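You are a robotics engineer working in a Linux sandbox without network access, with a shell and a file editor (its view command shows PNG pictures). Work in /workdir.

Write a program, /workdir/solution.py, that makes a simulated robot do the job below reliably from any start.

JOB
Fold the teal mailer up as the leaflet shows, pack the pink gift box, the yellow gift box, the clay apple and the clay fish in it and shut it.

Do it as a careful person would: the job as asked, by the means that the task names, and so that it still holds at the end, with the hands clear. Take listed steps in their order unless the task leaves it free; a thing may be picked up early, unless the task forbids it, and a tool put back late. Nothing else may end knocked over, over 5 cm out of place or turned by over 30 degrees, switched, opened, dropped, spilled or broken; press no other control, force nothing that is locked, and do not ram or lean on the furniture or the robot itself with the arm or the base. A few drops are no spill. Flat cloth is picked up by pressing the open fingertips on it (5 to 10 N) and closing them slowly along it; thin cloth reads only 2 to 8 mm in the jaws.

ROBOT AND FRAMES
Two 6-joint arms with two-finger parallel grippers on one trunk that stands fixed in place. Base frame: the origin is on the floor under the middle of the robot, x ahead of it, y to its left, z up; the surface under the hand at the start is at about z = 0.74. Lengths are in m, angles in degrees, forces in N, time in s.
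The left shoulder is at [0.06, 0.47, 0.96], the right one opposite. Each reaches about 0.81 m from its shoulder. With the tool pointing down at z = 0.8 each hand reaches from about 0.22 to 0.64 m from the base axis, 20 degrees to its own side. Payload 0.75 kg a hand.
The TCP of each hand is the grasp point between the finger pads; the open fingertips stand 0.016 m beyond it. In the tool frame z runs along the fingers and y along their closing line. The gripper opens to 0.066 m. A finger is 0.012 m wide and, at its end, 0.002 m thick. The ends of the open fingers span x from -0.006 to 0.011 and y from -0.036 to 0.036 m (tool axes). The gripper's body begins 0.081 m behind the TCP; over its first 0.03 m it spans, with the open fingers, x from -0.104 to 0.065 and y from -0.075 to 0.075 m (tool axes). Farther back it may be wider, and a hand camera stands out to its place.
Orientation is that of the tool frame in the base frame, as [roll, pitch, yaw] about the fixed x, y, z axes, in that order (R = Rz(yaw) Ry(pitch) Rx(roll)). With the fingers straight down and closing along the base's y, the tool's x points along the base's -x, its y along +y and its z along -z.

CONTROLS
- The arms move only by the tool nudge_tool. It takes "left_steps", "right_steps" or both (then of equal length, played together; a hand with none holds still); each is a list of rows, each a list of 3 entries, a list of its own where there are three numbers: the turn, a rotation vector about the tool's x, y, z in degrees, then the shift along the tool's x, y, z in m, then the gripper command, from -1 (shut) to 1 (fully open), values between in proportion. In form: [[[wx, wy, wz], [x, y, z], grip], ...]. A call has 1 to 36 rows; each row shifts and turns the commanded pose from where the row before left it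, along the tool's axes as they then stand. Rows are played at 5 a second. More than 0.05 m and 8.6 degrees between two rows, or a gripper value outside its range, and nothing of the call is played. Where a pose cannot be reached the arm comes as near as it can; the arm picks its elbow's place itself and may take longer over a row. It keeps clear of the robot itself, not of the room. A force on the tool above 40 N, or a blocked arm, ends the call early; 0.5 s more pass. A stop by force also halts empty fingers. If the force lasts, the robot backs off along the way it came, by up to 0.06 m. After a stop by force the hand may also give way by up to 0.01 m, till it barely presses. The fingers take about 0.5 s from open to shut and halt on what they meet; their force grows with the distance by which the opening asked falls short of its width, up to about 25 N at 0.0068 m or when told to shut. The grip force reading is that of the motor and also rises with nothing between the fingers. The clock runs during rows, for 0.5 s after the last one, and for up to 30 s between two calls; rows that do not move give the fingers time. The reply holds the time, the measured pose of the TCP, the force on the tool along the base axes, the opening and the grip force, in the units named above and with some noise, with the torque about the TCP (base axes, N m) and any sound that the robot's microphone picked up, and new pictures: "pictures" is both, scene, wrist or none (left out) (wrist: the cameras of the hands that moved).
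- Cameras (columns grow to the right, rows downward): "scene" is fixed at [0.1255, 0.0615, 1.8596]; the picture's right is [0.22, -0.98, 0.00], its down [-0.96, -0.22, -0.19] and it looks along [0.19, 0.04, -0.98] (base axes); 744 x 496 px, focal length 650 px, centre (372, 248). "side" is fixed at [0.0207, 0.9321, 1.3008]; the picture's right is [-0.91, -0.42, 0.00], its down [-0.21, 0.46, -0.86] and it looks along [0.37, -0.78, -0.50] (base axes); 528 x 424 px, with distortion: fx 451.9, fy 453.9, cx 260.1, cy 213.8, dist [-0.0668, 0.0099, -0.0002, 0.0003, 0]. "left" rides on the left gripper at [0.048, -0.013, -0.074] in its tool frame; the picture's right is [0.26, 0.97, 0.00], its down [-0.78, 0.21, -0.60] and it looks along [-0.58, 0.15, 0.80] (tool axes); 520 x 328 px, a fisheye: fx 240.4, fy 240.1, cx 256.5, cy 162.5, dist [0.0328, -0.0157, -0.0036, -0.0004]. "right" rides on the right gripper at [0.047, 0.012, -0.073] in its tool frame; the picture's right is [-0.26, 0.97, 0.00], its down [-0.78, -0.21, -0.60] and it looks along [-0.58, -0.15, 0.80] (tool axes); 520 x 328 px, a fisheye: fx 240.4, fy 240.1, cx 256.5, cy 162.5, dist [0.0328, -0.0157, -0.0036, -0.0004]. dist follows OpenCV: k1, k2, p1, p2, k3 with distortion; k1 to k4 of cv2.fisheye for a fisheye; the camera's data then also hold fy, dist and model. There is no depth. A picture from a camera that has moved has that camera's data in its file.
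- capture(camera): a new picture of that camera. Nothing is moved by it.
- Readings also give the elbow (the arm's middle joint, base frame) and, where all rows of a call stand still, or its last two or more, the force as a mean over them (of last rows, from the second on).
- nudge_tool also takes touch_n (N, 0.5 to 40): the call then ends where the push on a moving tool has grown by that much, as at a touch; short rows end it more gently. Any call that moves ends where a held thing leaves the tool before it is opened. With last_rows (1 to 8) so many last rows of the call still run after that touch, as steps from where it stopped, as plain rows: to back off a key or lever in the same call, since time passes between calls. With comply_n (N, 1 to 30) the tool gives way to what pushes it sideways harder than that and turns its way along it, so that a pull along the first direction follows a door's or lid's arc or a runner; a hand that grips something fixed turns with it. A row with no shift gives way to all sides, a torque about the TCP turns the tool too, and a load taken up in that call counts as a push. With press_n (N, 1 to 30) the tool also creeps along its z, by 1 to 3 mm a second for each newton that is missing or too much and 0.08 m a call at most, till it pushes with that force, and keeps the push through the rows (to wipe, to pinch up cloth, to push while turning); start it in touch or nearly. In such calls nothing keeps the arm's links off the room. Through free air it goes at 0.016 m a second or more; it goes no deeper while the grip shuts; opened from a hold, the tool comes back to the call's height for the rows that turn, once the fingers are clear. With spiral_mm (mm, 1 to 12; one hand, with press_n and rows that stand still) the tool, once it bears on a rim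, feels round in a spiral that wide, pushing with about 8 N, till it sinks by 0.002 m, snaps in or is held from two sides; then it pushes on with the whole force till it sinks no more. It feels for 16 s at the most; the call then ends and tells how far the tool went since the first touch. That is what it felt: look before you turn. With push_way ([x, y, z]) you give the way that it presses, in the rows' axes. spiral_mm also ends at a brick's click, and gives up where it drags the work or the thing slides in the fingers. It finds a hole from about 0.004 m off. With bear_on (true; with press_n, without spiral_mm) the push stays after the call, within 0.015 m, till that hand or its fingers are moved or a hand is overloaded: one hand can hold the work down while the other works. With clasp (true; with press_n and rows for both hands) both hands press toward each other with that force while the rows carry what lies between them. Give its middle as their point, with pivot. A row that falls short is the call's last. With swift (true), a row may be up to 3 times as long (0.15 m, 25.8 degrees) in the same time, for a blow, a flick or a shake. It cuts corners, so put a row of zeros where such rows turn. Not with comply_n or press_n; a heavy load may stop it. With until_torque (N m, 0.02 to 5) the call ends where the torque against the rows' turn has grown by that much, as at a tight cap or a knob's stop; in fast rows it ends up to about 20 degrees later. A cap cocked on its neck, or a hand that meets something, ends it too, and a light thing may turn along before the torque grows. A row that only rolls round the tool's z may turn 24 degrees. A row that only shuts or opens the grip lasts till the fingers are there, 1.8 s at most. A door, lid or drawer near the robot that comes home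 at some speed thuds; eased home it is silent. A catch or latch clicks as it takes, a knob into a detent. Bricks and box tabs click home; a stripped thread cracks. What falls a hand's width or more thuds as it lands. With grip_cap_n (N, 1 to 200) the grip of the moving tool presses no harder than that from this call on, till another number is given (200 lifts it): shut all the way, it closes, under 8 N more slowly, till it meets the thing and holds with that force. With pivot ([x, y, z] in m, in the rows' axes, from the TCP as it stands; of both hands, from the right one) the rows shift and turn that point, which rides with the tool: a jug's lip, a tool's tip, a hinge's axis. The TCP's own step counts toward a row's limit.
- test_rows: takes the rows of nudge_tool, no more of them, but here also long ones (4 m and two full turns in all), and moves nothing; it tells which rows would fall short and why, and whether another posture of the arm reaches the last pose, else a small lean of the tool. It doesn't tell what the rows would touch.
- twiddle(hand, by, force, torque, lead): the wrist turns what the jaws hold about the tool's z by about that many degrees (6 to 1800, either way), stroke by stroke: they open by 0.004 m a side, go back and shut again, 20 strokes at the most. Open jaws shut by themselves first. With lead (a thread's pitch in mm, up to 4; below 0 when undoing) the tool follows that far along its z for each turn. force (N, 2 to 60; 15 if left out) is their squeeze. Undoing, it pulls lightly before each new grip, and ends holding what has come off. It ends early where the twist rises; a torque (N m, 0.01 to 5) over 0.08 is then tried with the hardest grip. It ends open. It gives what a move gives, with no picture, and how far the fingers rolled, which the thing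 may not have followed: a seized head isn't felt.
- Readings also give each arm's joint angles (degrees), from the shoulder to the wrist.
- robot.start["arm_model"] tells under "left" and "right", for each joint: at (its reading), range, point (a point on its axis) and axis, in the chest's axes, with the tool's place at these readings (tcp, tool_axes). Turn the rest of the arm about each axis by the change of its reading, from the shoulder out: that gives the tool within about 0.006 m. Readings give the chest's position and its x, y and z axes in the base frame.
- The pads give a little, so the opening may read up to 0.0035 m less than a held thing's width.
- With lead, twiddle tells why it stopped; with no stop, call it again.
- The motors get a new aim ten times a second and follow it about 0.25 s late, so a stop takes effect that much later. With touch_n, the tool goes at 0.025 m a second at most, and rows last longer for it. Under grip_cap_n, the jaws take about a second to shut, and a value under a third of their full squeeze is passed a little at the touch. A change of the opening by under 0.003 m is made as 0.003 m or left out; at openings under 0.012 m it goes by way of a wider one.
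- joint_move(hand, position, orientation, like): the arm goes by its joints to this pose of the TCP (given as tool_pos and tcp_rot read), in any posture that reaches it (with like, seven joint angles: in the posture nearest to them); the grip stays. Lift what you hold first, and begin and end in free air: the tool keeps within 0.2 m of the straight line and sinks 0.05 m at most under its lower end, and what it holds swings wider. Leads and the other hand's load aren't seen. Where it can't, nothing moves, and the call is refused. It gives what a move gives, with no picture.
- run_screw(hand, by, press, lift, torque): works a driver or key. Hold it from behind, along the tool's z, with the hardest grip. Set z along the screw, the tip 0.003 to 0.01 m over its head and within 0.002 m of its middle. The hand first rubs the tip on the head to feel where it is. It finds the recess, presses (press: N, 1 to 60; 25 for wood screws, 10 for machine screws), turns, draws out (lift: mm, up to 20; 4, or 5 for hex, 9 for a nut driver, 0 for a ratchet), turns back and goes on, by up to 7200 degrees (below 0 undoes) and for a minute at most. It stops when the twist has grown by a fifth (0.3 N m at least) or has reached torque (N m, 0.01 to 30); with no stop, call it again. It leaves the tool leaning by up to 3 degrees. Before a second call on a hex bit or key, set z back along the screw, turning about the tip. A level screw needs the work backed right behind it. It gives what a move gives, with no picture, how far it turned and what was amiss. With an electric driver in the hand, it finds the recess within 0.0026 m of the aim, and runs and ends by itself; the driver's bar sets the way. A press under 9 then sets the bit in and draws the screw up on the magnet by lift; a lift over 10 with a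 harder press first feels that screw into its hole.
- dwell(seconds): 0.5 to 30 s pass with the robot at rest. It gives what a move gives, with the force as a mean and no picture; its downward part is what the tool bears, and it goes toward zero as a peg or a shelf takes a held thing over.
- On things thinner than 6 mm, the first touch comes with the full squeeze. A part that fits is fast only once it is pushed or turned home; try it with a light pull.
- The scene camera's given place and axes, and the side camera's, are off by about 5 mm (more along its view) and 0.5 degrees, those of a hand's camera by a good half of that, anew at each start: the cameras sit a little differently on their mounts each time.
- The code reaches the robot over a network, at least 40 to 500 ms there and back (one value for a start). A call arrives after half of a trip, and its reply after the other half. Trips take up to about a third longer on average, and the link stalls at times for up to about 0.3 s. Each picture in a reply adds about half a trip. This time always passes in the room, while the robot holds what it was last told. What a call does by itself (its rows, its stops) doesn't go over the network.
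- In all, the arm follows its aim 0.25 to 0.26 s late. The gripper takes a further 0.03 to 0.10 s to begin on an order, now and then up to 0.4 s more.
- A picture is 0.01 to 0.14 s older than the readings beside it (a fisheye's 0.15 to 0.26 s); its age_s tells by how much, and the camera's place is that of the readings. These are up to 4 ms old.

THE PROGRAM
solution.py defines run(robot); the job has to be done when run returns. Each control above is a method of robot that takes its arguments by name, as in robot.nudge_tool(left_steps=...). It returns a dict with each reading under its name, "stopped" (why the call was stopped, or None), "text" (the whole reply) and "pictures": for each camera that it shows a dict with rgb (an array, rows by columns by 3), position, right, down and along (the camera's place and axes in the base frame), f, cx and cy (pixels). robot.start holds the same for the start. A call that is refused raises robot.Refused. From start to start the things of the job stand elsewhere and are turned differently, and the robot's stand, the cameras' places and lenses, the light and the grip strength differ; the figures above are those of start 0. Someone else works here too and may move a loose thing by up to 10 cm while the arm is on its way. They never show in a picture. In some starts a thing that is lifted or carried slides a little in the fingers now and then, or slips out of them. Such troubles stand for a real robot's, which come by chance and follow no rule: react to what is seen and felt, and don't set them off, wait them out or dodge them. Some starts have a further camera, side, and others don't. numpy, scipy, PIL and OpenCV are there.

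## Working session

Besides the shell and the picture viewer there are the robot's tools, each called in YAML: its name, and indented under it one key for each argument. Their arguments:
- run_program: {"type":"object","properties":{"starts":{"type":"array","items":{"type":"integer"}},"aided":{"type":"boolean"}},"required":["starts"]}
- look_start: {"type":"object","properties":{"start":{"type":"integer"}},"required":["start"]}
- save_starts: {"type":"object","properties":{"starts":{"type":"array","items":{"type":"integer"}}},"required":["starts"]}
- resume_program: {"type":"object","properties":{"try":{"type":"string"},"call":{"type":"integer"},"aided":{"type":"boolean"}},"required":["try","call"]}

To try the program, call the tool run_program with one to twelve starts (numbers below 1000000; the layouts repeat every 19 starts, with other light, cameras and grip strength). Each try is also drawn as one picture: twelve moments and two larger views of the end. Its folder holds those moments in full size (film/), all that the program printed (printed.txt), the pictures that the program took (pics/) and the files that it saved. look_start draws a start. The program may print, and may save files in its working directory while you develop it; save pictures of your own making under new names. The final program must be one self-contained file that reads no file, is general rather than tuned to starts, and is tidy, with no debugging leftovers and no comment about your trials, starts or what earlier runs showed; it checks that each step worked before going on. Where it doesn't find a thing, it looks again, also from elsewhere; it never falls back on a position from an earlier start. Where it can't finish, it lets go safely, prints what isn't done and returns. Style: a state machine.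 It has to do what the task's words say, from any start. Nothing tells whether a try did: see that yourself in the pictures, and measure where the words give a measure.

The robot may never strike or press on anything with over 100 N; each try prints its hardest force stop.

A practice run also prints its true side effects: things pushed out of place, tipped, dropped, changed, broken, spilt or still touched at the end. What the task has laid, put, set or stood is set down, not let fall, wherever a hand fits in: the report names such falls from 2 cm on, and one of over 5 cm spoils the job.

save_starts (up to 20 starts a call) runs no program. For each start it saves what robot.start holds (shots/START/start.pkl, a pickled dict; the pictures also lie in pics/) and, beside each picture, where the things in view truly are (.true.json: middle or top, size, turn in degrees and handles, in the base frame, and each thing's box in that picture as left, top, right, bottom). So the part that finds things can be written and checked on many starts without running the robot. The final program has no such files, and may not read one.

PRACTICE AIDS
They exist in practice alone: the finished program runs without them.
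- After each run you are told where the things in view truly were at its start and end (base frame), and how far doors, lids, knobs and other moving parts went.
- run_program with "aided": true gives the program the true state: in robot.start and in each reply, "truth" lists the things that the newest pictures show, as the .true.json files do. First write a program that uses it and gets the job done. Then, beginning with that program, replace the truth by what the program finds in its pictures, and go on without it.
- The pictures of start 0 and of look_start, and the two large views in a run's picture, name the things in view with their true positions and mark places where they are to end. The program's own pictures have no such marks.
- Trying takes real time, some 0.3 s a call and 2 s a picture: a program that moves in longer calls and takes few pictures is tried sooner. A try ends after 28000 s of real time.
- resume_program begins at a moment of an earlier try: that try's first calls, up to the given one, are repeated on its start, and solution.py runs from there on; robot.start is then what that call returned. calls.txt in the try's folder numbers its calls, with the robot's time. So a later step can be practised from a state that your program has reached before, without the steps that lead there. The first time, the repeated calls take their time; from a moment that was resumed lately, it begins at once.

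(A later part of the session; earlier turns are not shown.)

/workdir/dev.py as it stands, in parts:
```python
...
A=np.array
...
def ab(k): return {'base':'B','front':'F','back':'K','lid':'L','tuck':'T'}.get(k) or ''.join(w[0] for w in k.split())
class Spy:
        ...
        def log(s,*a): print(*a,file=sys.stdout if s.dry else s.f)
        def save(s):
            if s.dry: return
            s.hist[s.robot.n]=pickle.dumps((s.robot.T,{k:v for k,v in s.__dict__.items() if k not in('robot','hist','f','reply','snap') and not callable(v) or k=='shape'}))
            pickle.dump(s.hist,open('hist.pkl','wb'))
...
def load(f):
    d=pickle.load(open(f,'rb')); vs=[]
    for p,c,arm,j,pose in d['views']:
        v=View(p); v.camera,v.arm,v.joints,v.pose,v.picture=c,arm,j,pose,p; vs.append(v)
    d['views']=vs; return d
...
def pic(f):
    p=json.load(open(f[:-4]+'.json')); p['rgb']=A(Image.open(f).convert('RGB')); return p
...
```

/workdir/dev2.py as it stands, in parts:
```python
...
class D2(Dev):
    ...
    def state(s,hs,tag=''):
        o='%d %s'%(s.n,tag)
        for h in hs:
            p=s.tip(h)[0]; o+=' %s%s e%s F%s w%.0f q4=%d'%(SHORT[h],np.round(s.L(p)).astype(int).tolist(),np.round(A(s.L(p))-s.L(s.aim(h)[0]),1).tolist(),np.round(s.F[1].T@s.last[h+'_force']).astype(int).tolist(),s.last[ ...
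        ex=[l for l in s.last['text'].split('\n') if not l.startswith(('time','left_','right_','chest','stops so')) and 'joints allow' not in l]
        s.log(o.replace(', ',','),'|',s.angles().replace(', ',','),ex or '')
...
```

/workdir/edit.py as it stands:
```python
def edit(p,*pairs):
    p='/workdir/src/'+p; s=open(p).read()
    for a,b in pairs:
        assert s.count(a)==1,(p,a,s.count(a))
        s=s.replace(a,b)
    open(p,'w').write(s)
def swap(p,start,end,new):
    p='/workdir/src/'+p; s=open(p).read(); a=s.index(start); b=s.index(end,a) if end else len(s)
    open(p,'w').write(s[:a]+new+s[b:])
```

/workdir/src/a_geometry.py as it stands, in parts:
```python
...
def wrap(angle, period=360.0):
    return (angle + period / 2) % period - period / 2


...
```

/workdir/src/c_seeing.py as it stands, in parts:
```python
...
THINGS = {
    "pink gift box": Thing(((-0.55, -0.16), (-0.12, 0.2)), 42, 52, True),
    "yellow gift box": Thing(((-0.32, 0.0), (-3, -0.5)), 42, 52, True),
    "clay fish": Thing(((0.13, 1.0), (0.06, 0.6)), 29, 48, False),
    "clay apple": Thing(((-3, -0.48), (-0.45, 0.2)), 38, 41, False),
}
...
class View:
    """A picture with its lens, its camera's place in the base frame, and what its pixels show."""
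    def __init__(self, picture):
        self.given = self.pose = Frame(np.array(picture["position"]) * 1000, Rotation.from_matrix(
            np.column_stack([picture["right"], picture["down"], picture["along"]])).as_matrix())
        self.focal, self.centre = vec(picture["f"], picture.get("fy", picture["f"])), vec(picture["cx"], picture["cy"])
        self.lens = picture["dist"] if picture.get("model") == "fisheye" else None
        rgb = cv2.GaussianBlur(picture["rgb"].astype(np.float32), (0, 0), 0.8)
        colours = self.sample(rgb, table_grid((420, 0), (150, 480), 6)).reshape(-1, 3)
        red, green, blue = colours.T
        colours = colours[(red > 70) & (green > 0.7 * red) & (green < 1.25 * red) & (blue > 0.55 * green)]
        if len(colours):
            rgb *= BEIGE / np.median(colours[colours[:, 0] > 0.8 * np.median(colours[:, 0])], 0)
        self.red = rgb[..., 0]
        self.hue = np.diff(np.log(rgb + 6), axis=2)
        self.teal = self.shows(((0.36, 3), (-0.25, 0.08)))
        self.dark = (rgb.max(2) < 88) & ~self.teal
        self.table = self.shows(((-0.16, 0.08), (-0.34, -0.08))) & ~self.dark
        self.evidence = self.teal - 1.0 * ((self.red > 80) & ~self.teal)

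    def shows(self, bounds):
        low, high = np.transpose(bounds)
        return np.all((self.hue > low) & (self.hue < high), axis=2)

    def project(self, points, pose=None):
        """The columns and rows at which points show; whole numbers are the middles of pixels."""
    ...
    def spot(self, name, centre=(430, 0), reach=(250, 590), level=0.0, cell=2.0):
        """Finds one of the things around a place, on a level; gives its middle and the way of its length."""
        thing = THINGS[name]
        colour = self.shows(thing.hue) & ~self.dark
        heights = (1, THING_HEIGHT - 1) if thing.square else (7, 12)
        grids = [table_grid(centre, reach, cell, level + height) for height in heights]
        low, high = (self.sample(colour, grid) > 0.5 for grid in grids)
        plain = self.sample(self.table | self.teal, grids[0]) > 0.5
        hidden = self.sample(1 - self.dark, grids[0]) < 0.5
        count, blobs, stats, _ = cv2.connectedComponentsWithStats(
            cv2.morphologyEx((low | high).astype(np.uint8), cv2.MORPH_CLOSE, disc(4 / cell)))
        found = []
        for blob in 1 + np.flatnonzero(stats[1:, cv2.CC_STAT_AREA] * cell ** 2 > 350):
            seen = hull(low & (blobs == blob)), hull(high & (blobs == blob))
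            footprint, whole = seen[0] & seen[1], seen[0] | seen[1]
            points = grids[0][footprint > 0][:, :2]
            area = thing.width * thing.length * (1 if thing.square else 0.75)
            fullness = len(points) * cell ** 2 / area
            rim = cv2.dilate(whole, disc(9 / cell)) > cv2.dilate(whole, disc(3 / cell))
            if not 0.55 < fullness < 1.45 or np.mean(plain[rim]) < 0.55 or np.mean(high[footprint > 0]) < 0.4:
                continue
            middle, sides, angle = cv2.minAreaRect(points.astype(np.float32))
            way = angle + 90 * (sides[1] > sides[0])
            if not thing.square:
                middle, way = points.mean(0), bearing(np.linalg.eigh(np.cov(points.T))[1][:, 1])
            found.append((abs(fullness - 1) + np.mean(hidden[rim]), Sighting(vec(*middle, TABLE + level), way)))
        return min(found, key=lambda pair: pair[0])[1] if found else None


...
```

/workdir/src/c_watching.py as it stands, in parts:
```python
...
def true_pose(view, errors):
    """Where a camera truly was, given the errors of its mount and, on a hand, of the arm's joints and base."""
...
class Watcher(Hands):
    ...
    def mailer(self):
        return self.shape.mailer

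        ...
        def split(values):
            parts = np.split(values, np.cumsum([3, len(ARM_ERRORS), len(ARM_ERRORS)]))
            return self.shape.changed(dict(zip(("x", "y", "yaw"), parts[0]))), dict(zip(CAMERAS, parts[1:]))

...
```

```bash
cd /workdir && grep -a "seat_tabs\|roll_side" runs/081_start7/log.txt | head -14 | cut -c1-200; echo;  grep -a "seat_tabs" runs/081_start4/log.txt | cut -c1-200; echo;  grep -a "seat_tabs" runs/081_start2/log.txt | cut -c1-200
```

```text
286 roll_side:283 L[-238,-20,131] e[2,0,1] F[-1,-3,0] w44  
287 roll_side:284 L[-164,-2,46] e[0,-1,-4] F[0,1,-1] w44  
288 roll_side:285 L[-96,0,59] e[-3,1,-5] F[-3,-2,1] w41  
289 roll_side:287 L[-91,-1,31] e[-6,1,-8] F[1,-1,2] w29  
290 roll_side:288 L[-78,-5,8] e[2,-2,-2] F[-3,-2,-1] w37  
291 seat_tabs:294 L[-81,-4,7] e[2,-1,-3] F[0,0,-2] w26  
292 seat_tabs:294 L[-83,-4,7] e[2,-1,-4] F[-2,-1,0] w21  
293 seat_tabs:294 L[-89,-3,7] e[1,0,-5] F[-2,-2,0] w9  
294 seat_tabs:295 L[-89,-4,7] e[1,-1,-5] F[-1,-2,0] w9  
295 seat_tabs:297 L[-89,-4,4] e[0,-1,-4] F[-3,-1,22] w9 ['heard: click, click'] 
296 seat_tabs:298 L[-96,-3,5] e[0,0,0] F[5,0,1] w23 ['stopped in row 1 (left hand): the force on the tool passed its limit at 46 N (the readings are from after the stop); the commanded pose is now the
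318 roll_side:283 L[-242,-20,128] e[-2,0,-2] F[-2,-4,0] w46  
319 roll_side:284 L[-167,-1,45] e[-3,0,-5] F[1,0,-2] w46  
320 roll_side:285 L[-97,-4,59] e[-4,-2,-5] F[-2,-1,2] w39  

283 seat_tabs:294 L[-82,-1,8] e[1,2,-2] F[4,3,0] w28  
284 seat_tabs:294 L[-85,0,8] e[0,3,-3] F[2,1,1] w22  
285 seat_tabs:294 L[-92,-1,9] e[-2,2,-3] F[0,0,1] w8  
286 seat_tabs:295 L[-92,-1,9] e[-2,2,-3] F[4,2,0] w9  
287 seat_tabs:297 L[-92,-3,4] e[0,0,-4] F[5,4,12] w9 ['heard: click, click'] 
288 seat_tabs:298 L[-97,-3,7] e[-5,0,-3] F[-1,-2,-1] w30  
289 seat_tabs:299 L[-96,-2,74] e[-4,1,-4] F[-5,-4,-2] w30  
290 seat_tabs:300 L[-94,-1,73] e[-4,2,-3] F[-5,-3,-1] w0  
291 seat_tabs:301 L[-93,0,63] e[-3,3,-1] F[-2,-1,4] w0  
292 seat_tabs:302 L[-94,1,63] e[-4,4,-1] F[-3,-2,26] w0  
293 seat_tabs:303 L[-93,0,80] e[-1,3,-5] F[7,5,-2] w0  
385 seat_tabs:294 R[80,0,7] e[-3,3,-3] F[-9,4,0] w27  
386 seat_tabs:294 R[86,0,8] e[0,0,0] F[1,0,0] w20 ['stopped in row 4 (right hand): the held thing left the tool; the commanded pose is now the measured one'] STOPPED
387 seat_tabs:294 L[-49,-57,3] e[-3,2,-6] F[8,6,11] w2  
388 seat_tabs:294 R[85,-3,11] e[0,0,0] F[-5,3,-2] w20  
389 seat_tabs:294 R[88,-5,11] e[-2,-2,-1] F[1,-1,0] w8  
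390 seat_tabs:295 R[88,-5,11] e[-2,-2,-1] F[-6,3,0] w9  
391 seat_tabs:297 R[88,-5,7] e[0,-2,-1] F[2,-1,19] w9 ['heard: click, click'] 
392 seat_tabs:298 R[88,-3,10] e[0,0,0] F[1,0,-1] w30  
393 seat_tabs:299 R[89,-4,77] e[1,-1,-1] F[0,-1,-2] w30  
394 seat_tabs:300 R[86,-2,75] e[0,1,-1] F[-5,3,-1] w0  
395 seat_tabs:301 R[86,-4,67] e[0,-1,3] F[5,-3,4] w0  
396 seat_tabs:302 R[86,-4,65] e[0,-1,1] F[2,0,22] w0  
397 seat_tabs:303 R[87,-5,85] e[-1,-2,0] F[0,0,0] w0  

292 seat_tabs:294 L[-81,0,10] e[2,3,0] F[2,2,0] w27  
293 seat_tabs:294 L[-86,1,11] e[0,0,0] F[0,0,0] w20 ['stopped in row 4 (left hand): the held thing left the tool; the commanded pose is now the measured one'] STOPPED
294 seat_tabs:294 R[47,-59,6] e[1,0,-3] F[-6,5,14] w2  
295 seat_tabs:294 L[-86,-2,12] e[-1,1,1] F[-3,-1,-1] w20  
296 seat_tabs:294 L[-88,-2,12] e[2,1,0] F[7,5,0] w8  
297 seat_tabs:295 L[-88,-2,12] e[2,1,0] F[8,5,0] w9  
298 seat_tabs:297 L[-88,-2,5] e[0,1,-3] F[3,2,14] w9 ['heard: click, click'] 
299 seat_tabs:298 L[-89,-2,10] e[-1,1,0] F[2,1,-2] w30  
300 seat_tabs:299 L[-89,-3,77] e[-1,0,-1] F[1,0,-1] w30  
301 seat_tabs:300 L[-87,-3,76] e[-1,0,0] F[-5,-3,-1] w0  
302 seat_tabs:301 L[-86,-2,65] e[0,1,1] F[0,-1,2] w0  
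303 seat_tabs:302 L[-86,-2,63] e[0,1,-1] F[-2,-1,19] w0  
304 seat_tabs:303 L[-88,-3,85] e[0,0,0] F[-3,-2,-2] w0  
376 seat_tabs:294 R[79,-5,8] e[-4,-2,-2] F[-7,3,-1] w28  
377 seat_tabs:294 R[87,-2,6] e[0,0,0] F[3,-2,1] w20 ['stopped in row 5 (right hand): the held thing left the tool; the commanded pose is now the measured one'] STOPPED
378 seat_tabs:294 L[-49,-58,6] e[-3,1,-3] F[2,1,16] w2  
379 seat_tabs:294 R[84,-1,13] e[-1,2,2] F[-4,2,-1] w20  
380 seat_tabs:294 R[87,-1,12] e[-3,2,0] F[-7,4,0] w8  
381 seat_tabs:295 R[87,-2,12] e[-3,1,0] F[-5,3,0] w9  
382 seat_tabs:297 R[87,-4,5] e[0,-1,-3] F[-1,2,13] w9 ['heard: click, click'] 
383 seat_tabs:298 R[87,-4,10] e[1,-1,0] F[2,-2,-1] w30  
384 seat_tabs:299 R[86,-4,78] e[-1,-1,0] F[-5,3,-1] w30  
385 seat_tabs:300 R[85,-4,77] e[1,-1,1] F[5,-3,-1] w0  
386 seat_tabs:301 R[85,-4,65] e[0,-1,1] F[0,-1,2] w0  
387 seat_tabs:302 R[85,-4,63] e[0,-1,-1] F[-5,3,21] w0  
388 seat_tabs:303 R[88,-2,84] e[1,1,-1] F[-1,-1,-1] w0  
```

```bash
cd /workdir && awk '$1>=53 && $1<=66' runs/081_start6/log.txt | cut -c1-200; grep -a "FOUND\|PRINT" runs/081_start6/log.txt | cut -c1-150; ls runs/081_start6/pics | sed -n 20,40p
```

```text
53 set_down:131 R[458,-410,121] e[-2,0,-4] F[1,0,0] w52  
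54 FOUND yellow gift box ([460.0, -414.0], 180) ([459.0, -413.0, 749.0], 90)
54 ===== ('park', 'clay fish') t=103
55 hover:89 L[271,206,122] e[0,2,-3] F[2,-2,-1] w64  
56 hover:90 L[273,206,67] e[1,2,-3] F[2,-2,-2] w64  
58 withdraw:83 R[459,-411,121] e[1,-1,0] F[-2,0,0] w66 L[274,208,67] e[1,1,0] F[-1,2,2] w64  
59 withdraw:89 R[458,-412,187] e[-1,-1,-4] F[0,0,-1] w66  
60 withdraw:89 R[458,-412,187] e[-1,-1,-4] F[0,-1,0] w66  
61 withdraw:89 L[274,210,134] e[0,4,-2] F[-1,1,-1] w64  
62 withdraw:89 L[274,210,135] e[0,4,-2] F[-2,2,-1] w64  
63 recover:94 R[242,-30,178] e[2,0,-2] F[0,0,-1] w66 L[-241,-28,177] e[-1,2,-3] F[1,3,-1] w64  
66 LOOK recover:94 360 18 -139.2  mis0.00 
66 ===== ('find_things',) t=123
28 FOUND pink gift box ([324.0, -386.0], 143) ([324.0, -384.0, 749.0], 55)
28 FOUND clay apple ([242.0, 297.0], 128) ([240.0, 298.0, 749.0], 139)
28 FOUND yellow gift box ([267.0, -260.0], 27) ([267.0, -260.0, 749.0], 118)
28 FOUND clay fish ([271.0, 205.0], 179) ([270.0, 205.0, 750.0], -94)
41 FOUND clay apple ([321.0, 411.0], 157) ([321.0, 412.0, 749.0], 163)
54 FOUND yellow gift box ([460.0, -414.0], 180) ([459.0, -413.0, 749.0], 90)
PRINT park was interrupted: the clay fish is not where it was
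68 FOUND clay fish ([272.0, 205.0], 179) ([270.0, 205.0, 750.0], -94)
PRINT park was interrupted: the clay fish is not where it was
82 FOUND clay fish ([271.0, 204.0], 179) ([270.0, 205.0, 750.0], -94)
PRINT park was interrupted: the clay fish is not where it was
96 FOUND clay fish ([271.0, 204.0], 179) ([270.0, 205.0, 750.0], -94)
PRINT park was interrupted: the clay fish is not where it was
110 FOUND clay fish ([271.0, 204.0], 179) ([270.0, 205.0, 750.0], -94)
PRINT park was interrupted: the clay fish is not where it was
124 FOUND clay fish ([271.0, 204.0], 179) ([270.0, 205.0, 750.0], -94)
015_right.png
016_left.json
016_left.png
020_right.json
020_right.png
021_left.json
021_left.png
023_right.json
023_right.png
024_left.json
024_left.png
028_right.json
028_right.png
029_left.json
029_left.png
031_right.json
031_right.png
032_left.json
032_left.png
033_scene.json
033_scene.png
```

```bash
cd /workdir && ls runs/081_start6/pics | grep png | tr '\n' ' '; python3 - <<'E'
from dev import *
fs=sorted(glob.glob('/workdir/runs/081_start6/pics/*_left.png'))
E
```

```text
000_left.png 000_right.png 000_scene.png 000_side.png 005_scene.png 007_right.png 008_left.png 012_right.png 013_left.png 015_right.png 016_left.png 020_right.png 021_left.png 023_right.png 024_left.png 028_right.png 029_left.png 031_right.png 032_left.png 033_scene.png 036_scene.png 039_left.png 053_left.png 057_right.png 070_right.png 074_left.png 083_right.png 084_left.png 085_scene.png 087_scene.png 090_left.png 099_right.png 100_left.png 101_scene.png 103_scene.png 106_left.png 115_right.png 116_left.png 117_scene.png 119_scene.png 122_left.png 131_right.png 132_left.png 133_scene.png 135_scene.png 138_left.png 146_right.png 147_left.png 148_scene.png 150_scene.png 
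```

```bash
cd /workdir && python3 - <<'E'
from dev import *
v=View(pic('/workdir/runs/081_start6/pics/074_left.png')); p=pic('/workdir/runs/081_start6/pics/074_left.png')
m=v.shows(THINGS['clay fish'].hue); a=p['rgb'].copy(); b=a.copy(); b[m&~v.dark]=(255,0,255); b[m&v.dark]=(255,255,0); b[~m&v.dark]=(0,0,255)
Image.fromarray(np.hstack([a,b])).save('view/a.png')
c=v.project(vec(270,205,752)).round().astype(int); print(c,a[c[1],c[0]],v.hue[c[1],c[0]])
E
```

```text
[251  85] [ 70  91 115] [0.25267363 0.18881083]
```

View /workdir/view/a.png

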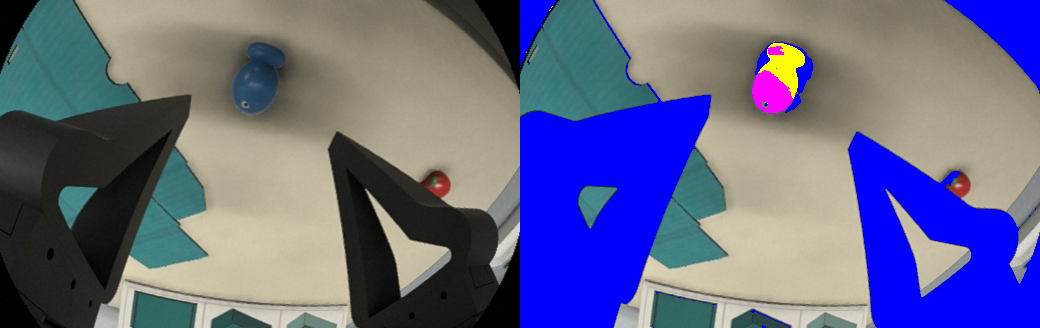

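```bash
cd /workdir && cat > t23.py <<'E'
"""re-runs spot() on all hover/park/pack pictures of runs"""
from dev import *
import sys
def cases(pattern):
  for run in sorted(glob.glob('/workdir/runs/%s*'%pattern)):
    H=pickle.load(open(run+'/hist.pkl','rb')); caps=[int(l.split()[0]) for l in open(run+'/calls.txt') if 'capture' in l]
    pics=[f for f in sorted(glob.glob(run+'/pics/*.png')) if not os.path.basename(f).startswith('000')]
    caps=caps[-len(pics):]; tags={}; state={}; st=None
    for l in open(run+'/log.txt'):
        w=l.split()
        if not w or not w[0].isdigit(): continue
        if w[1]=='=====': st=l
        elif ':' in w[1]: tags[int(w[0])]=w[1]; state[int(w[0])]=st
    for n,f in zip(caps,pics):
        t=tags.get(n-1,'')
        if t.startswith(('hover','set_down')) and n in H:
            name=[k for k in THINGS if k in state[n-1]][0]; T,d=pickle.loads(H[n]); cam=f[:-4].split('_')[-1]
            v=View(pic(f)); v.arm=d['arms'][CAMERAS[cam]]; v.joints=v.arm.joints; v.pose=true_pose(v,d['errors'][cam])
            yield run,n,f,name,v,T[name],t.startswith('set_down') and 'pack' in state[n-1],d
if __name__=='__main__':
  for pat in sys.argv[1:]:
    for run,n,f,name,v,t,inbox,d in cases(pat):
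        c=A(t['centre'][:2])*1e3
        at=v.spot(name,d['shape'].mailer.origin[:2],(100,110),BOARD,cell=1.) if inbox else v.spot(name,c+(5,-3),(140,140),cell=1.)
        e=at and (at.place[:2]-c).round(1).tolist(); h=at and round(wrap(at.heading-t['yaw']-90,180))
        if at is None or np.abs(e).max()>2.5 or (abs(h)>5 and 'apple' not in name) or 'fish' in name: print(run[-11:],n,os.path.basename(f),name,'box' if inbox else '',e,h)
E
python3 t23.py 079 081 > /tmp/a.txt; python3 - <<'E'
from edit import *
edit('c_seeing.py',("colour = self.shows(thing.hue) & ~self.dark","colour = self.shows(thing.hue) & ~self.black"),
("        self.dark = (rgb.max(2) < 88) & ~self.teal\n","        self.black, self.dark = rgb.max(2) < 35, (rgb.max(2) < 88) & ~self.teal\n"))
E
python3 t23.py 079 081 > /tmp/b.txt; cat /tmp/a.txt; echo; cat /tmp/b.txt
```

```text
079_start13 392 445_right.png pink gift box  [7.5, 1.6] 1
079_start13 403 456_right.png pink gift box box [4.3, 1.1] 0
079_start13 421 474_left.png clay apple box [5.4, -0.1] -83
079_start13 429 482_right.png yellow gift box  [7.0, 2.0] 0
079_start13 439 492_right.png yellow gift box box [4.6, 1.3] 0
079_start13 447 500_left.png clay fish  [-3.1, 7.6] 1
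079_start13 450 503_left.png clay fish  [2.1, 3.2] 1
079_start13 460 513_left.png clay fish box None None
/081_start0 31 041_right.png pink gift box  [2.6, 3.8] 1
/081_start0 41 055_right.png pink gift box  [2.5, 3.0] 0
/081_start0 44 059_right.png yellow gift box  [1.8, 3.7] 0
/081_start0 54 072_right.png yellow gift box  [2.6, 4.2] 0
/081_start1 31 040_left.png clay fish  [-2.9, -1.8] 4
/081_start1 41 054_left.png clay fish  [-3.6, -0.3] 2
/081_start1 57 075_left.png clay apple  [-2.6, 0.7] 85
/081_start1 67 088_left.png clay apple  [-3.6, 0.4] 87
/081_start1 447 500_left.png clay apple  [-3.6, 0.5] 86
/081_start1 458 511_left.png clay apple box [-3.2, -1.6] -88
/081_start1 485 538_left.png clay fish  [-3.7, -0.3] 2
/081_start1 496 549_left.png clay fish box None None
/081_start2 31 037_left.png clay fish  [1.6, -2.2] -1
/081_start2 41 051_left.png clay fish  [2.6, -3.0] -1
/081_start2 54 068_left.png clay apple  [3.5, -2.0] 82
/081_start2 422 470_left.png clay apple  [3.2, -1.6] 85
/081_start2 433 481_left.png clay apple box [0.6, -3.7] -88
/081_start2 460 508_left.png clay fish  [2.3, -2.8] -1
/081_start2 471 519_left.png clay fish box None None
/081_start4 31 036_left.png clay fish  [1.2, 1.1] -1
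/081_start4 41 050_left.png clay fish  [2.4, 0.5] -1
/081_start4 44 054_right.png pink gift box  [4.8, -0.3] 0
/081_start4 54 067_right.png pink gift box  [3.0, 0.5] 0
/081_start4 57 071_right.png yellow gift box  [19.1, 6.2] -1
/081_start4 60 074_right.png yellow gift box  [2.7, 2.0] -1
/081_start4 63 078_right.png yellow gift box  [4.3, 1.7] 0
/081_start4 412 458_right.png pink gift box  [3.0, 1.0] 0
/081_start4 423 469_right.png pink gift box box [3.5, 1.7] 0
/081_start4 431 477_left.png clay apple  [3.4, 0.0] 88
/081_start4 461 507_right.png yellow gift box box [2.6, 3.4] 0
/081_start4 469 515_left.png clay fish  [2.2, 0.4] -1
/081_start4 480 526_left.png clay fish box None None
/081_start6 57 074_left.png clay fish  None None
/081_start6 71 090_left.png clay fish  None None
/081_start6 85 106_left.png clay fish  None None
/081_start6 99 122_left.png clay fish  None None
/081_start6 113 138_left.png clay fish  None None
/081_start7 57 070_left.png clay fish  [-0.4, 1.2] 1
/081_start7 67 084_left.png clay fish  [0.1, -0.6] 1
/081_start7 70 087_left.png clay apple  [3.6, 0.4] -66

079_start13 392 445_right.png pink gift box  [7.5, 1.6] 1
079_start13 403 456_right.png pink gift box box [4.2, 1.0] 0
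079_start13 421 474_left.png clay apple box [5.7, 1.1] 87
079_start13 429 482_right.png yellow gift box  [7.0, 2.0] 0
079_start13 439 492_right.png yellow gift box box [4.0, 1.1] 0
079_start13 447 500_left.png clay fish  [-3.6, 8.4] 0
079_start13 450 503_left.png clay fish  [2.1, 3.2] 1
079_start13 460 513_left.png clay fish box [6.7, 0.8] 2
/081_start0 31 041_right.png pink gift box  [2.6, 3.8] 1
/081_start0 41 055_right.png pink gift box  [2.5, 3.0] 0
/081_start0 44 059_right.png yellow gift box  [1.8, 3.7] 0
/081_start0 54 072_right.png yellow gift box  [2.6, 4.2] 0
/081_start1 31 040_left.png clay fish  [-3.5, -2.0] 2
/081_start1 41 054_left.png clay fish  [-3.6, -0.3] 2
/081_start1 57 075_left.png clay apple  [-2.6, 0.7] 85
/081_start1 67 088_left.png clay apple  [-3.6, 0.4] 87
/081_start1 447 500_left.png clay apple  [-3.6, 0.5] 86
/081_start1 485 538_left.png clay fish  [-3.7, -0.3] 2
/081_start1 496 549_left.png clay fish box [0.3, -0.9] 1
/081_start2 31 037_left.png clay fish  [1.6, -2.2] -1
/081_start2 41 051_left.png clay fish  [2.6, -3.0] -1
/081_start2 54 068_left.png clay apple  [3.5, -2.0] 82
/081_start2 422 470_left.png clay apple  [3.2, -1.6] 85
/081_start2 433 481_left.png clay apple box [1.1, -3.0] 86
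/081_start2 452 500_right.png yellow gift box box [2.9, -1.5] -1
/081_start2 460 508_left.png clay fish  [2.3, -2.8] -1
/081_start2 471 519_left.png clay fish box [2.6, -2.0] -1
/081_start4 31 036_left.png clay fish  [1.2, 1.1] -1
/081_start4 41 050_left.png clay fish  [2.4, 0.5] -1
/081_start4 44 054_right.png pink gift box  [4.1, 0.3] 0
/081_start4 54 067_right.png pink gift box  [3.0, 0.5] 0
/081_start4 57 071_right.png yellow gift box  [19.1, 6.3] -1
/081_start4 60 074_right.png yellow gift box  [2.7, 2.0] -1
/081_start4 63 078_right.png yellow gift box  [4.3, 1.7] 0
/081_start4 412 458_right.png pink gift box  [3.0, 1.0] 0
/081_start4 423 469_right.png pink gift box box [3.5, 1.7] 0
/081_start4 431 477_left.png clay apple  [3.4, 0.0] 88
/081_start4 461 507_right.png yellow gift box box [3.1, 2.9] 0
/081_start4 469 515_left.png clay fish  [2.2, 0.4] -1
/081_start4 480 526_left.png clay fish box [2.2, 0.9] -2
/081_start6 57 074_left.png clay fish  [-0.8, -0.7] 0
/081_start6 71 090_left.png clay fish  [-0.7, -0.6] 1
/081_start6 85 106_left.png clay fish  [-0.7, -0.7] 1
/081_start6 99 122_left.png clay fish  [-0.6, -0.8] 1
/081_start6 113 138_left.png clay fish  [-0.3, -0.7] 1
/081_start7 57 070_left.png clay fish  [-0.7, 0.9] 1
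/081_start7 67 084_left.png clay fish  [0.1, -0.6] 1
```

```bash
cd /workdir && for s in 1 2 4; do tail -16 runs/081_start$s/log.txt | cut -c1-200; python3 - <<E
from dev import *
H=pickle.load(open('/workdir/runs/081_start$s/hist.pkl','rb')); T=pickle.loads(H[max(H)])[0]
print({ab(k):t['now'] for k,t in T.items() if 'now' in t}); print({k:(np.round(A(t['centre'])*1e3).tolist(),t.get('tilt')) for k,t in T.items() if k in('lid','tuck','teal mailer')})
E
done; ls runs/081_start1 runs/081_start1/film
```

```text
577 tuck_in:103 L[-67,71,33] e[-5,1,-7] F[-1,-3,-1] w0  
578 tuck_in:104 R[-36,-21,93] e[6,-3,-11] F[-2,-4,0] w40 L[-67,70,33] e[-5,0,-7] F[-2,1,-1] w0  
579 tuck_in:106 R[-33,-24,74] e[9,2,-13] F[-3,-2,0] w39  
580 tuck_in:107 R[-34,-33,70] e[0,0,0] F[4,-1,3] w32 L[-67,70,34] e[0,0,0] F[1,3,1] w0 ['stopped in row 5 (right hand): the held thing left the tool; the commanded pose is now the measured one'] STOPP
581 tuck_in:107 L[-67,70,34] e[0,0,0] F[0,3,-1] w0  
582 tuck_in:107 R[-40,-34,77] e[2,2,-4] F[-2,-1,0] w30 L[-65,73,40] e[-3,3,0] F[-4,-4,1] w0  
583 tuck_in:108 R[-41,-56,77] e[1,1,-3] F[-4,2,-1] w66 L[-61,69,41] e[1,-1,1] F[-4,-7,0] w0  
584 tuck_in:109 R[-42,-59,62] e[0,-2,-1] F[3,-2,4] w66  
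585 tuck_in:110 R[-42,-59,62] e[0,-2,-1] F[0,-1,11] w66 L[-238,-18,133] e[2,2,3] F[1,3,-1] w0  
587 tuck_in:112 R[238,-19,131] e[-2,1,1] F[-2,5,0] w66  
588 tuck_in:113 R[231,-30,225] e[1,0,0] F[0,2,-1] w66 L[-229,-30,229] e[1,0,4] F[0,2,-1] w66  
593 tuck_in:113 R[235,85,153] e[0,0,3] F[1,-4,0] w66 L[-237,83,143] e[-2,-2,-7] F[-1,-6,0] w66  
596 tuck_in:113 R[240,-29,183] e[0,1,3] F[0,3,0] w66 L[-241,-30,178] e[-1,0,-2] F[1,1,-1] w66  
599 LOOK tuck_in:113 390 2 -79.3 K=91 F=90 lbe=90 lfe=90 li=90 lo=90 lt=90 lw=106 L=87 rbe=90 rfe=90 ri=90 ro=90 rt=90 rw=106 T=88 mis0.00 
      TRUE M[390, 1, 741] y-80 t0 lbe=90 lfe=90 li=86 lo=90 lt=93 lw=103 rbe=90 rfe=90 ri=85 ro=90 rt=95 rw=103 t=1609
599 ===== None t=1609
{'ro': 89.6, 'rt': 94.6, 'rfe': 89.5, 'ri': 85.2, 'rbe': 89.5, 'F': 89.3, 'K': 90.8, 'li': 86.4, 'lt': 92.9, 'lo': 89.5, 'lbe': 89.5, 'lw': 103.2, 'lfe': 89.5, 'rw': 102.9, 'L': 91.5, 'T': 88.0}
{'teal mailer': ([390.0, 1.0, 741.0], 0), 'lid': ([391.0, 1.0, 798.0], None), 'tuck': ([335.0, -9.0, 770.0], None)}
553 tuck_in:103 L[-64,72,35] e[-2,2,-5] F[-1,-1,-2] w0  
554 tuck_in:104 R[-39,-21,92] e[3,-3,-12] F[4,-6,0] w38 L[-65,73,35] e[-3,3,-5] F[3,9,-4] w0  
555 tuck_in:106 R[-37,-23,77] e[5,3,-10] F[2,-4,2] w38  
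556 tuck_in:107 R[-38,-34,72] e[0,0,0] F[3,-1,0] w32 L[-65,71,35] e[0,0,0] F[0,0,1] w0 ['stopped in row 6 (right hand): the held thing left the tool; the commanded pose is now the measured one'] STOPP
557 tuck_in:107 L[-65,70,35] e[0,0,0] F[2,4,-2] w0  
558 tuck_in:107 R[-39,-36,75] e[3,0,-5] F[1,-1,0] w32 L[-63,71,41] e[-1,1,1] F[-1,1,0] w0  
559 tuck_in:108 R[-40,-56,77] e[2,1,-3] F[-4,2,1] w66 L[-61,69,41] e[1,-1,1] F[0,0,-1] w0  
560 tuck_in:109 R[-41,-59,60] e[1,-2,-2] F[1,0,3] w65  
561 tuck_in:110 R[-41,-59,60] e[1,-2,-2] F[1,-1,9] w65 L[-239,-19,134] e[1,1,4] F[1,0,0] w0  
563 tuck_in:112 R[237,-21,131] e[-3,-1,1] F[-2,2,0] w66  
564 tuck_in:113 R[230,-30,224] e[0,0,-1] F[0,5,-2] w66 L[-230,-30,229] e[0,0,4] F[1,1,0] w66  
569 tuck_in:113 R[235,87,153] e[0,2,3] F[1,-8,0] w66 L[-235,84,145] e[0,-1,-5] F[0,1,0] w66  
572 tuck_in:113 R[240,-28,180] e[0,2,0] F[0,4,-2] w66 L[-240,-28,177] e[0,2,-3] F[0,3,0] w66  
575 LOOK tuck_in:113 414 1 -79.1 K=91 F=90 lbe=90 lfe=90 li=90 lo=90 lt=90 lw=106 L=86 rbe=90 rfe=90 ri=90 ro=90 rt=90 rw=106 T=87 mis0.00 
      TRUE M[412, 2, 741] y-79 t0 lbe=90 lfe=90 li=88 lo=90 lt=91 lw=103 rbe=90 rfe=90 ri=85 ro=90 rt=94 t=1433
575 ===== None t=1433
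{'rbe': 89.5, 'rw': 103.0, 'rt': 94.4, 'ri': 85.1, 'ro': 89.6, 'lt': 91.4, 'lo': 89.5, 'li': 87.9, 'lfe': 89.5, 'K': 90.9, 'lbe': 89.5, 'L': 91.5, 'F': 89.4, 'T': 88.1, 'lw': 103.2, 'rfe': 89.5}
{'teal mailer': ([412.0, 2.0, 741.0], 0), 'lid': ([412.0, 2.0, 798.0], None), 'tuck': ([356.0, -9.0, 770.0], None)}
560 tuck_in:100 R[-43,4,180] e[-1,0,-5] F[6,-5,-2] w38 L[-201,100,95] e[-1,0,-5] F[-1,-3,0] w0  
561 tuck_in:102 R[-41,-36,111] e[1,-1,-7] F[-1,2,4] w54  
562 tuck_in:103 L[-65,71,31] e[-3,1,-9] F[4,7,-4] w0  
563 tuck_in:104 R[-40,-21,94] e[2,-2,-10] F[0,-4,2] w39 L[-66,71,29] e[-4,1,-11] F[2,7,-3] w0  
564 tuck_in:106 R[-36,-25,75] e[6,1,-12] F[0,-3,0] w39  
565 tuck_in:107 R[-36,-30,72] e[6,6,-8] F[-1,1,1] w32 L[-65,70,30] e[-3,0,-10] F[3,8,-3] w0  
566 tuck_in:108 R[-37,-52,72] e[5,4,-8] F[-4,2,2] w66 L[-63,67,30] e[-1,-3,-10] F[6,11,-5] w0  
567 tuck_in:109 R[-41,-53,64] e[1,4,1] F[8,-3,10] w65  
568 tuck_in:110 R[-41,-53,64] e[1,4,1] F[8,-4,17] w65 L[-241,-21,126] e[-1,-1,-4] F[1,3,-2] w0  
570 tuck_in:112 R[241,-21,129] e[1,-1,-1] F[1,0,0] w66  
571 tuck_in:113 R[229,-32,224] e[-1,-2,-1] F[0,2,0] w66 L[-230,-31,223] e[0,-1,-2] F[0,2,0] w66  
574 tuck_in:113 R[235,83,147] e[0,-2,-3] F[0,1,-1] w66 L[-237,86,147] e[-2,1,-3] F[0,0,0] w66  
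577 tuck_in:113 R[240,-30,180] e[0,0,0] F[0,2,0] w66 L[-242,-29,179] e[-2,1,-1] F[0,4,0] w66  
580 LOOK tuck_in:113 371 -1 -82.3 K=91 F=90 lbe=90 lfe=90 li=90 lo=90 lt=90 lw=105 L=87 rbe=90 rfe=90 ri=90 ro=90 rt=90 rw=106 T=89 mis0.00 
      TRUE M[368, -2, 741] y-82 t0 lbe=90 lfe=90 li=98 lo=90 lt=82 lw=103 rbe=90 rfe=90 ri=88 ro=90 rt=92 rw=103 t=1425
580 ===== None t=1425
{'rbe': 89.5, 'ro': 89.5, 'rt': 91.9, 'ri': 87.6, 'K': 90.8, 'li': 97.6, 'lt': 81.6, 'lo': 89.6, 'rw': 102.8, 'lbe': 89.5, 'lfe': 89.5, 'lw': 103.1, 'rfe': 89.5, 'L': 91.5, 'T': 88.0, 'F': 87.4}
{'teal mailer': ([368.0, -2.0, 741.0], 0), 'lid': ([372.0, -1.0, 798.0], None), 'tuck': ([315.0, -7.0, 770.0], None)}
runs/081_start1:
cal026.pkl
calls.txt
film
film.png
hist.pkl
log.txt
look089.pkl
look106.pkl
look124.pkl
look142.pkl
look151.pkl
look169.pkl
look186.pkl
look195.pkl
look213.pkl
look230.pkl
look255.pkl
look279.pkl
look305.pkl
look341.pkl
look363.pkl
look389.pkl
look425.pkl
look444.pkl
look463.pkl
look482.pkl
look501.pkl
look541.pkl
look573.pkl
look599.pkl
pics
printed.txt
solution.py

runs/081_start1/film:
00_0s.png
01_59s.png
02_175s.png
03_325s.png
04_458s.png
05_568s.png
06_816s.png
07_1029s.png
08_1195s.png
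09_1339s.png
10_1533s.png
11_1610s.png
```

```bash
cd /workdir && grep -aoh "mis[0-9.]*" runs/081*/log.txt | sort | uniq -c; grep -a -A1 "LOOK" runs/081_start7/log.txt | tail -14 | cut -c1-170; cat t11.py
```

```text
     51 mis0.00
     26 mis0.01
      6 mis0.02
      6 mis0.03
      1 mis0.04
      3 mis0.05
      3 mis0.06
      1 mis0.09
      1 mis0.10
      1 mis0.12
      1 mis0.14
      1 mis0.38
249 LOOK fold_ears:224 387 -1 -90.5 K=65 F=88 lbe=88 lfe=90 L=11 rbe=90 rfe=94 rw=10 mis0.00 
      TRUE M[387, -2, 741] y-91 t0 lbe=86 lfe=86 rbe=89 rfe=80 rw=10 t=600
--
275 LOOK look_at_si:272 386 -2 -90.6 K=69 F=88 lbe=88 lfe=90 li=7 lo=40 lt=52 L=11 rbe=90 rfe=94 rw=11 mis0.00 
      TRUE M[386, -4, 741] y-91 t0 lbe=69 lfe=86 li=25 lo=40 lt=35 rbe=89 rfe=80 rw=10 t=670
--
307 LOOK recover:94 385 -2 -90.6 K=76 F=91 lbe=88 lfe=90 li=7 lo=40 lt=52 L=14 rbe=90 rfe=94 rw=11 mis0.38 
      TRUE M[383, -3, 741] y-90 t0 lfe=90 li=99 lo=90 lt=80 rfe=80 rw=10 t=749
--
339 LOOK recover:94 384 -1 -89.7 K=93 F=92 lbe=88 lfe=90 li=7 lo=40 lt=52 lw=-2 L=10 rbe=90 rfe=94 rw=9 mis0.12 
      TRUE M[383, -2, 741] y-90 t0 lfe=90 li=96 lo=90 lt=84 lw=1 rfe=80 rw=10 t=827
--
375 LOOK look_at_si:272 389 -3 -90.1 K=94 F=91 lbe=88 lfe=90 li=11 lo=89 lt=77 L=8 rbe=90 rfe=94 rw=9 mis0.00 
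      TRUE M[387, -3, 741] y-90 t0 lbe=90 lfe=90 li=94 lo=90 lt=85 lw=1 rbe=89 rfe=80 rw=10 t=916
from dev import *
import sys
# re-run the perception on dumped looks
def show(f,draw=False):
    d=load(f); ex=d['ranges'] or {}; ranges={n:(l,h) for n,(l,_,h) in ex.items()}
    s=follow(d['views'],d['shape'],LOOSE,ranges); T=d['T']
    tr={k:T[k]['now'] for k in d['fresh'] if 'now' in T[k]}
    print(f[5:].replace('_start','s').replace('.pkl',''),' '.join('%s=%.0f/%s'%(ab(k),s.folds[k],'%.0f'%tr[k] if k in tr else '?') for k in PANELS if k in ex or (k in tr and abs(tr[k]-s.folds[k])>4)),'mis',*['%.2f'%v.misfit(s) for v in d['views']])
    ims=[]
    for v in d['views']:
        im=np.ascontiguousarray(v.picture['rgb'][...,::-1]); px=v.project(s(EDGE_POINTS))
        for o in np.split(np.round(px*8).astype(np.int32),np.flatnonzero(np.diff(EDGE_PANELS))+1): cv2.polylines(im,[o],True,(0,0,255),1,cv2.LINE_AA,3)
        if v.camera=='scene':
            c=np.clip(px.mean(0).astype(int),(160,164),(584,332)); im=im[c[1]-164:c[1]+164,c[0]-160:c[0]+160]
        ims.append(im)
    return np.hstack(ims)
if __name__=='__main__':
    ims=[show(f) for a in sys.argv[1:] for f in sorted(glob.glob('runs/'+a))]; w=max(i.shape[1] for i in ims)
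    cv2.imwrite('view/p.png',np.vstack([np.pad(i,((0,0),(0,w-i.shape[1]),(0,0))) for i in ims[-4:]]))
```

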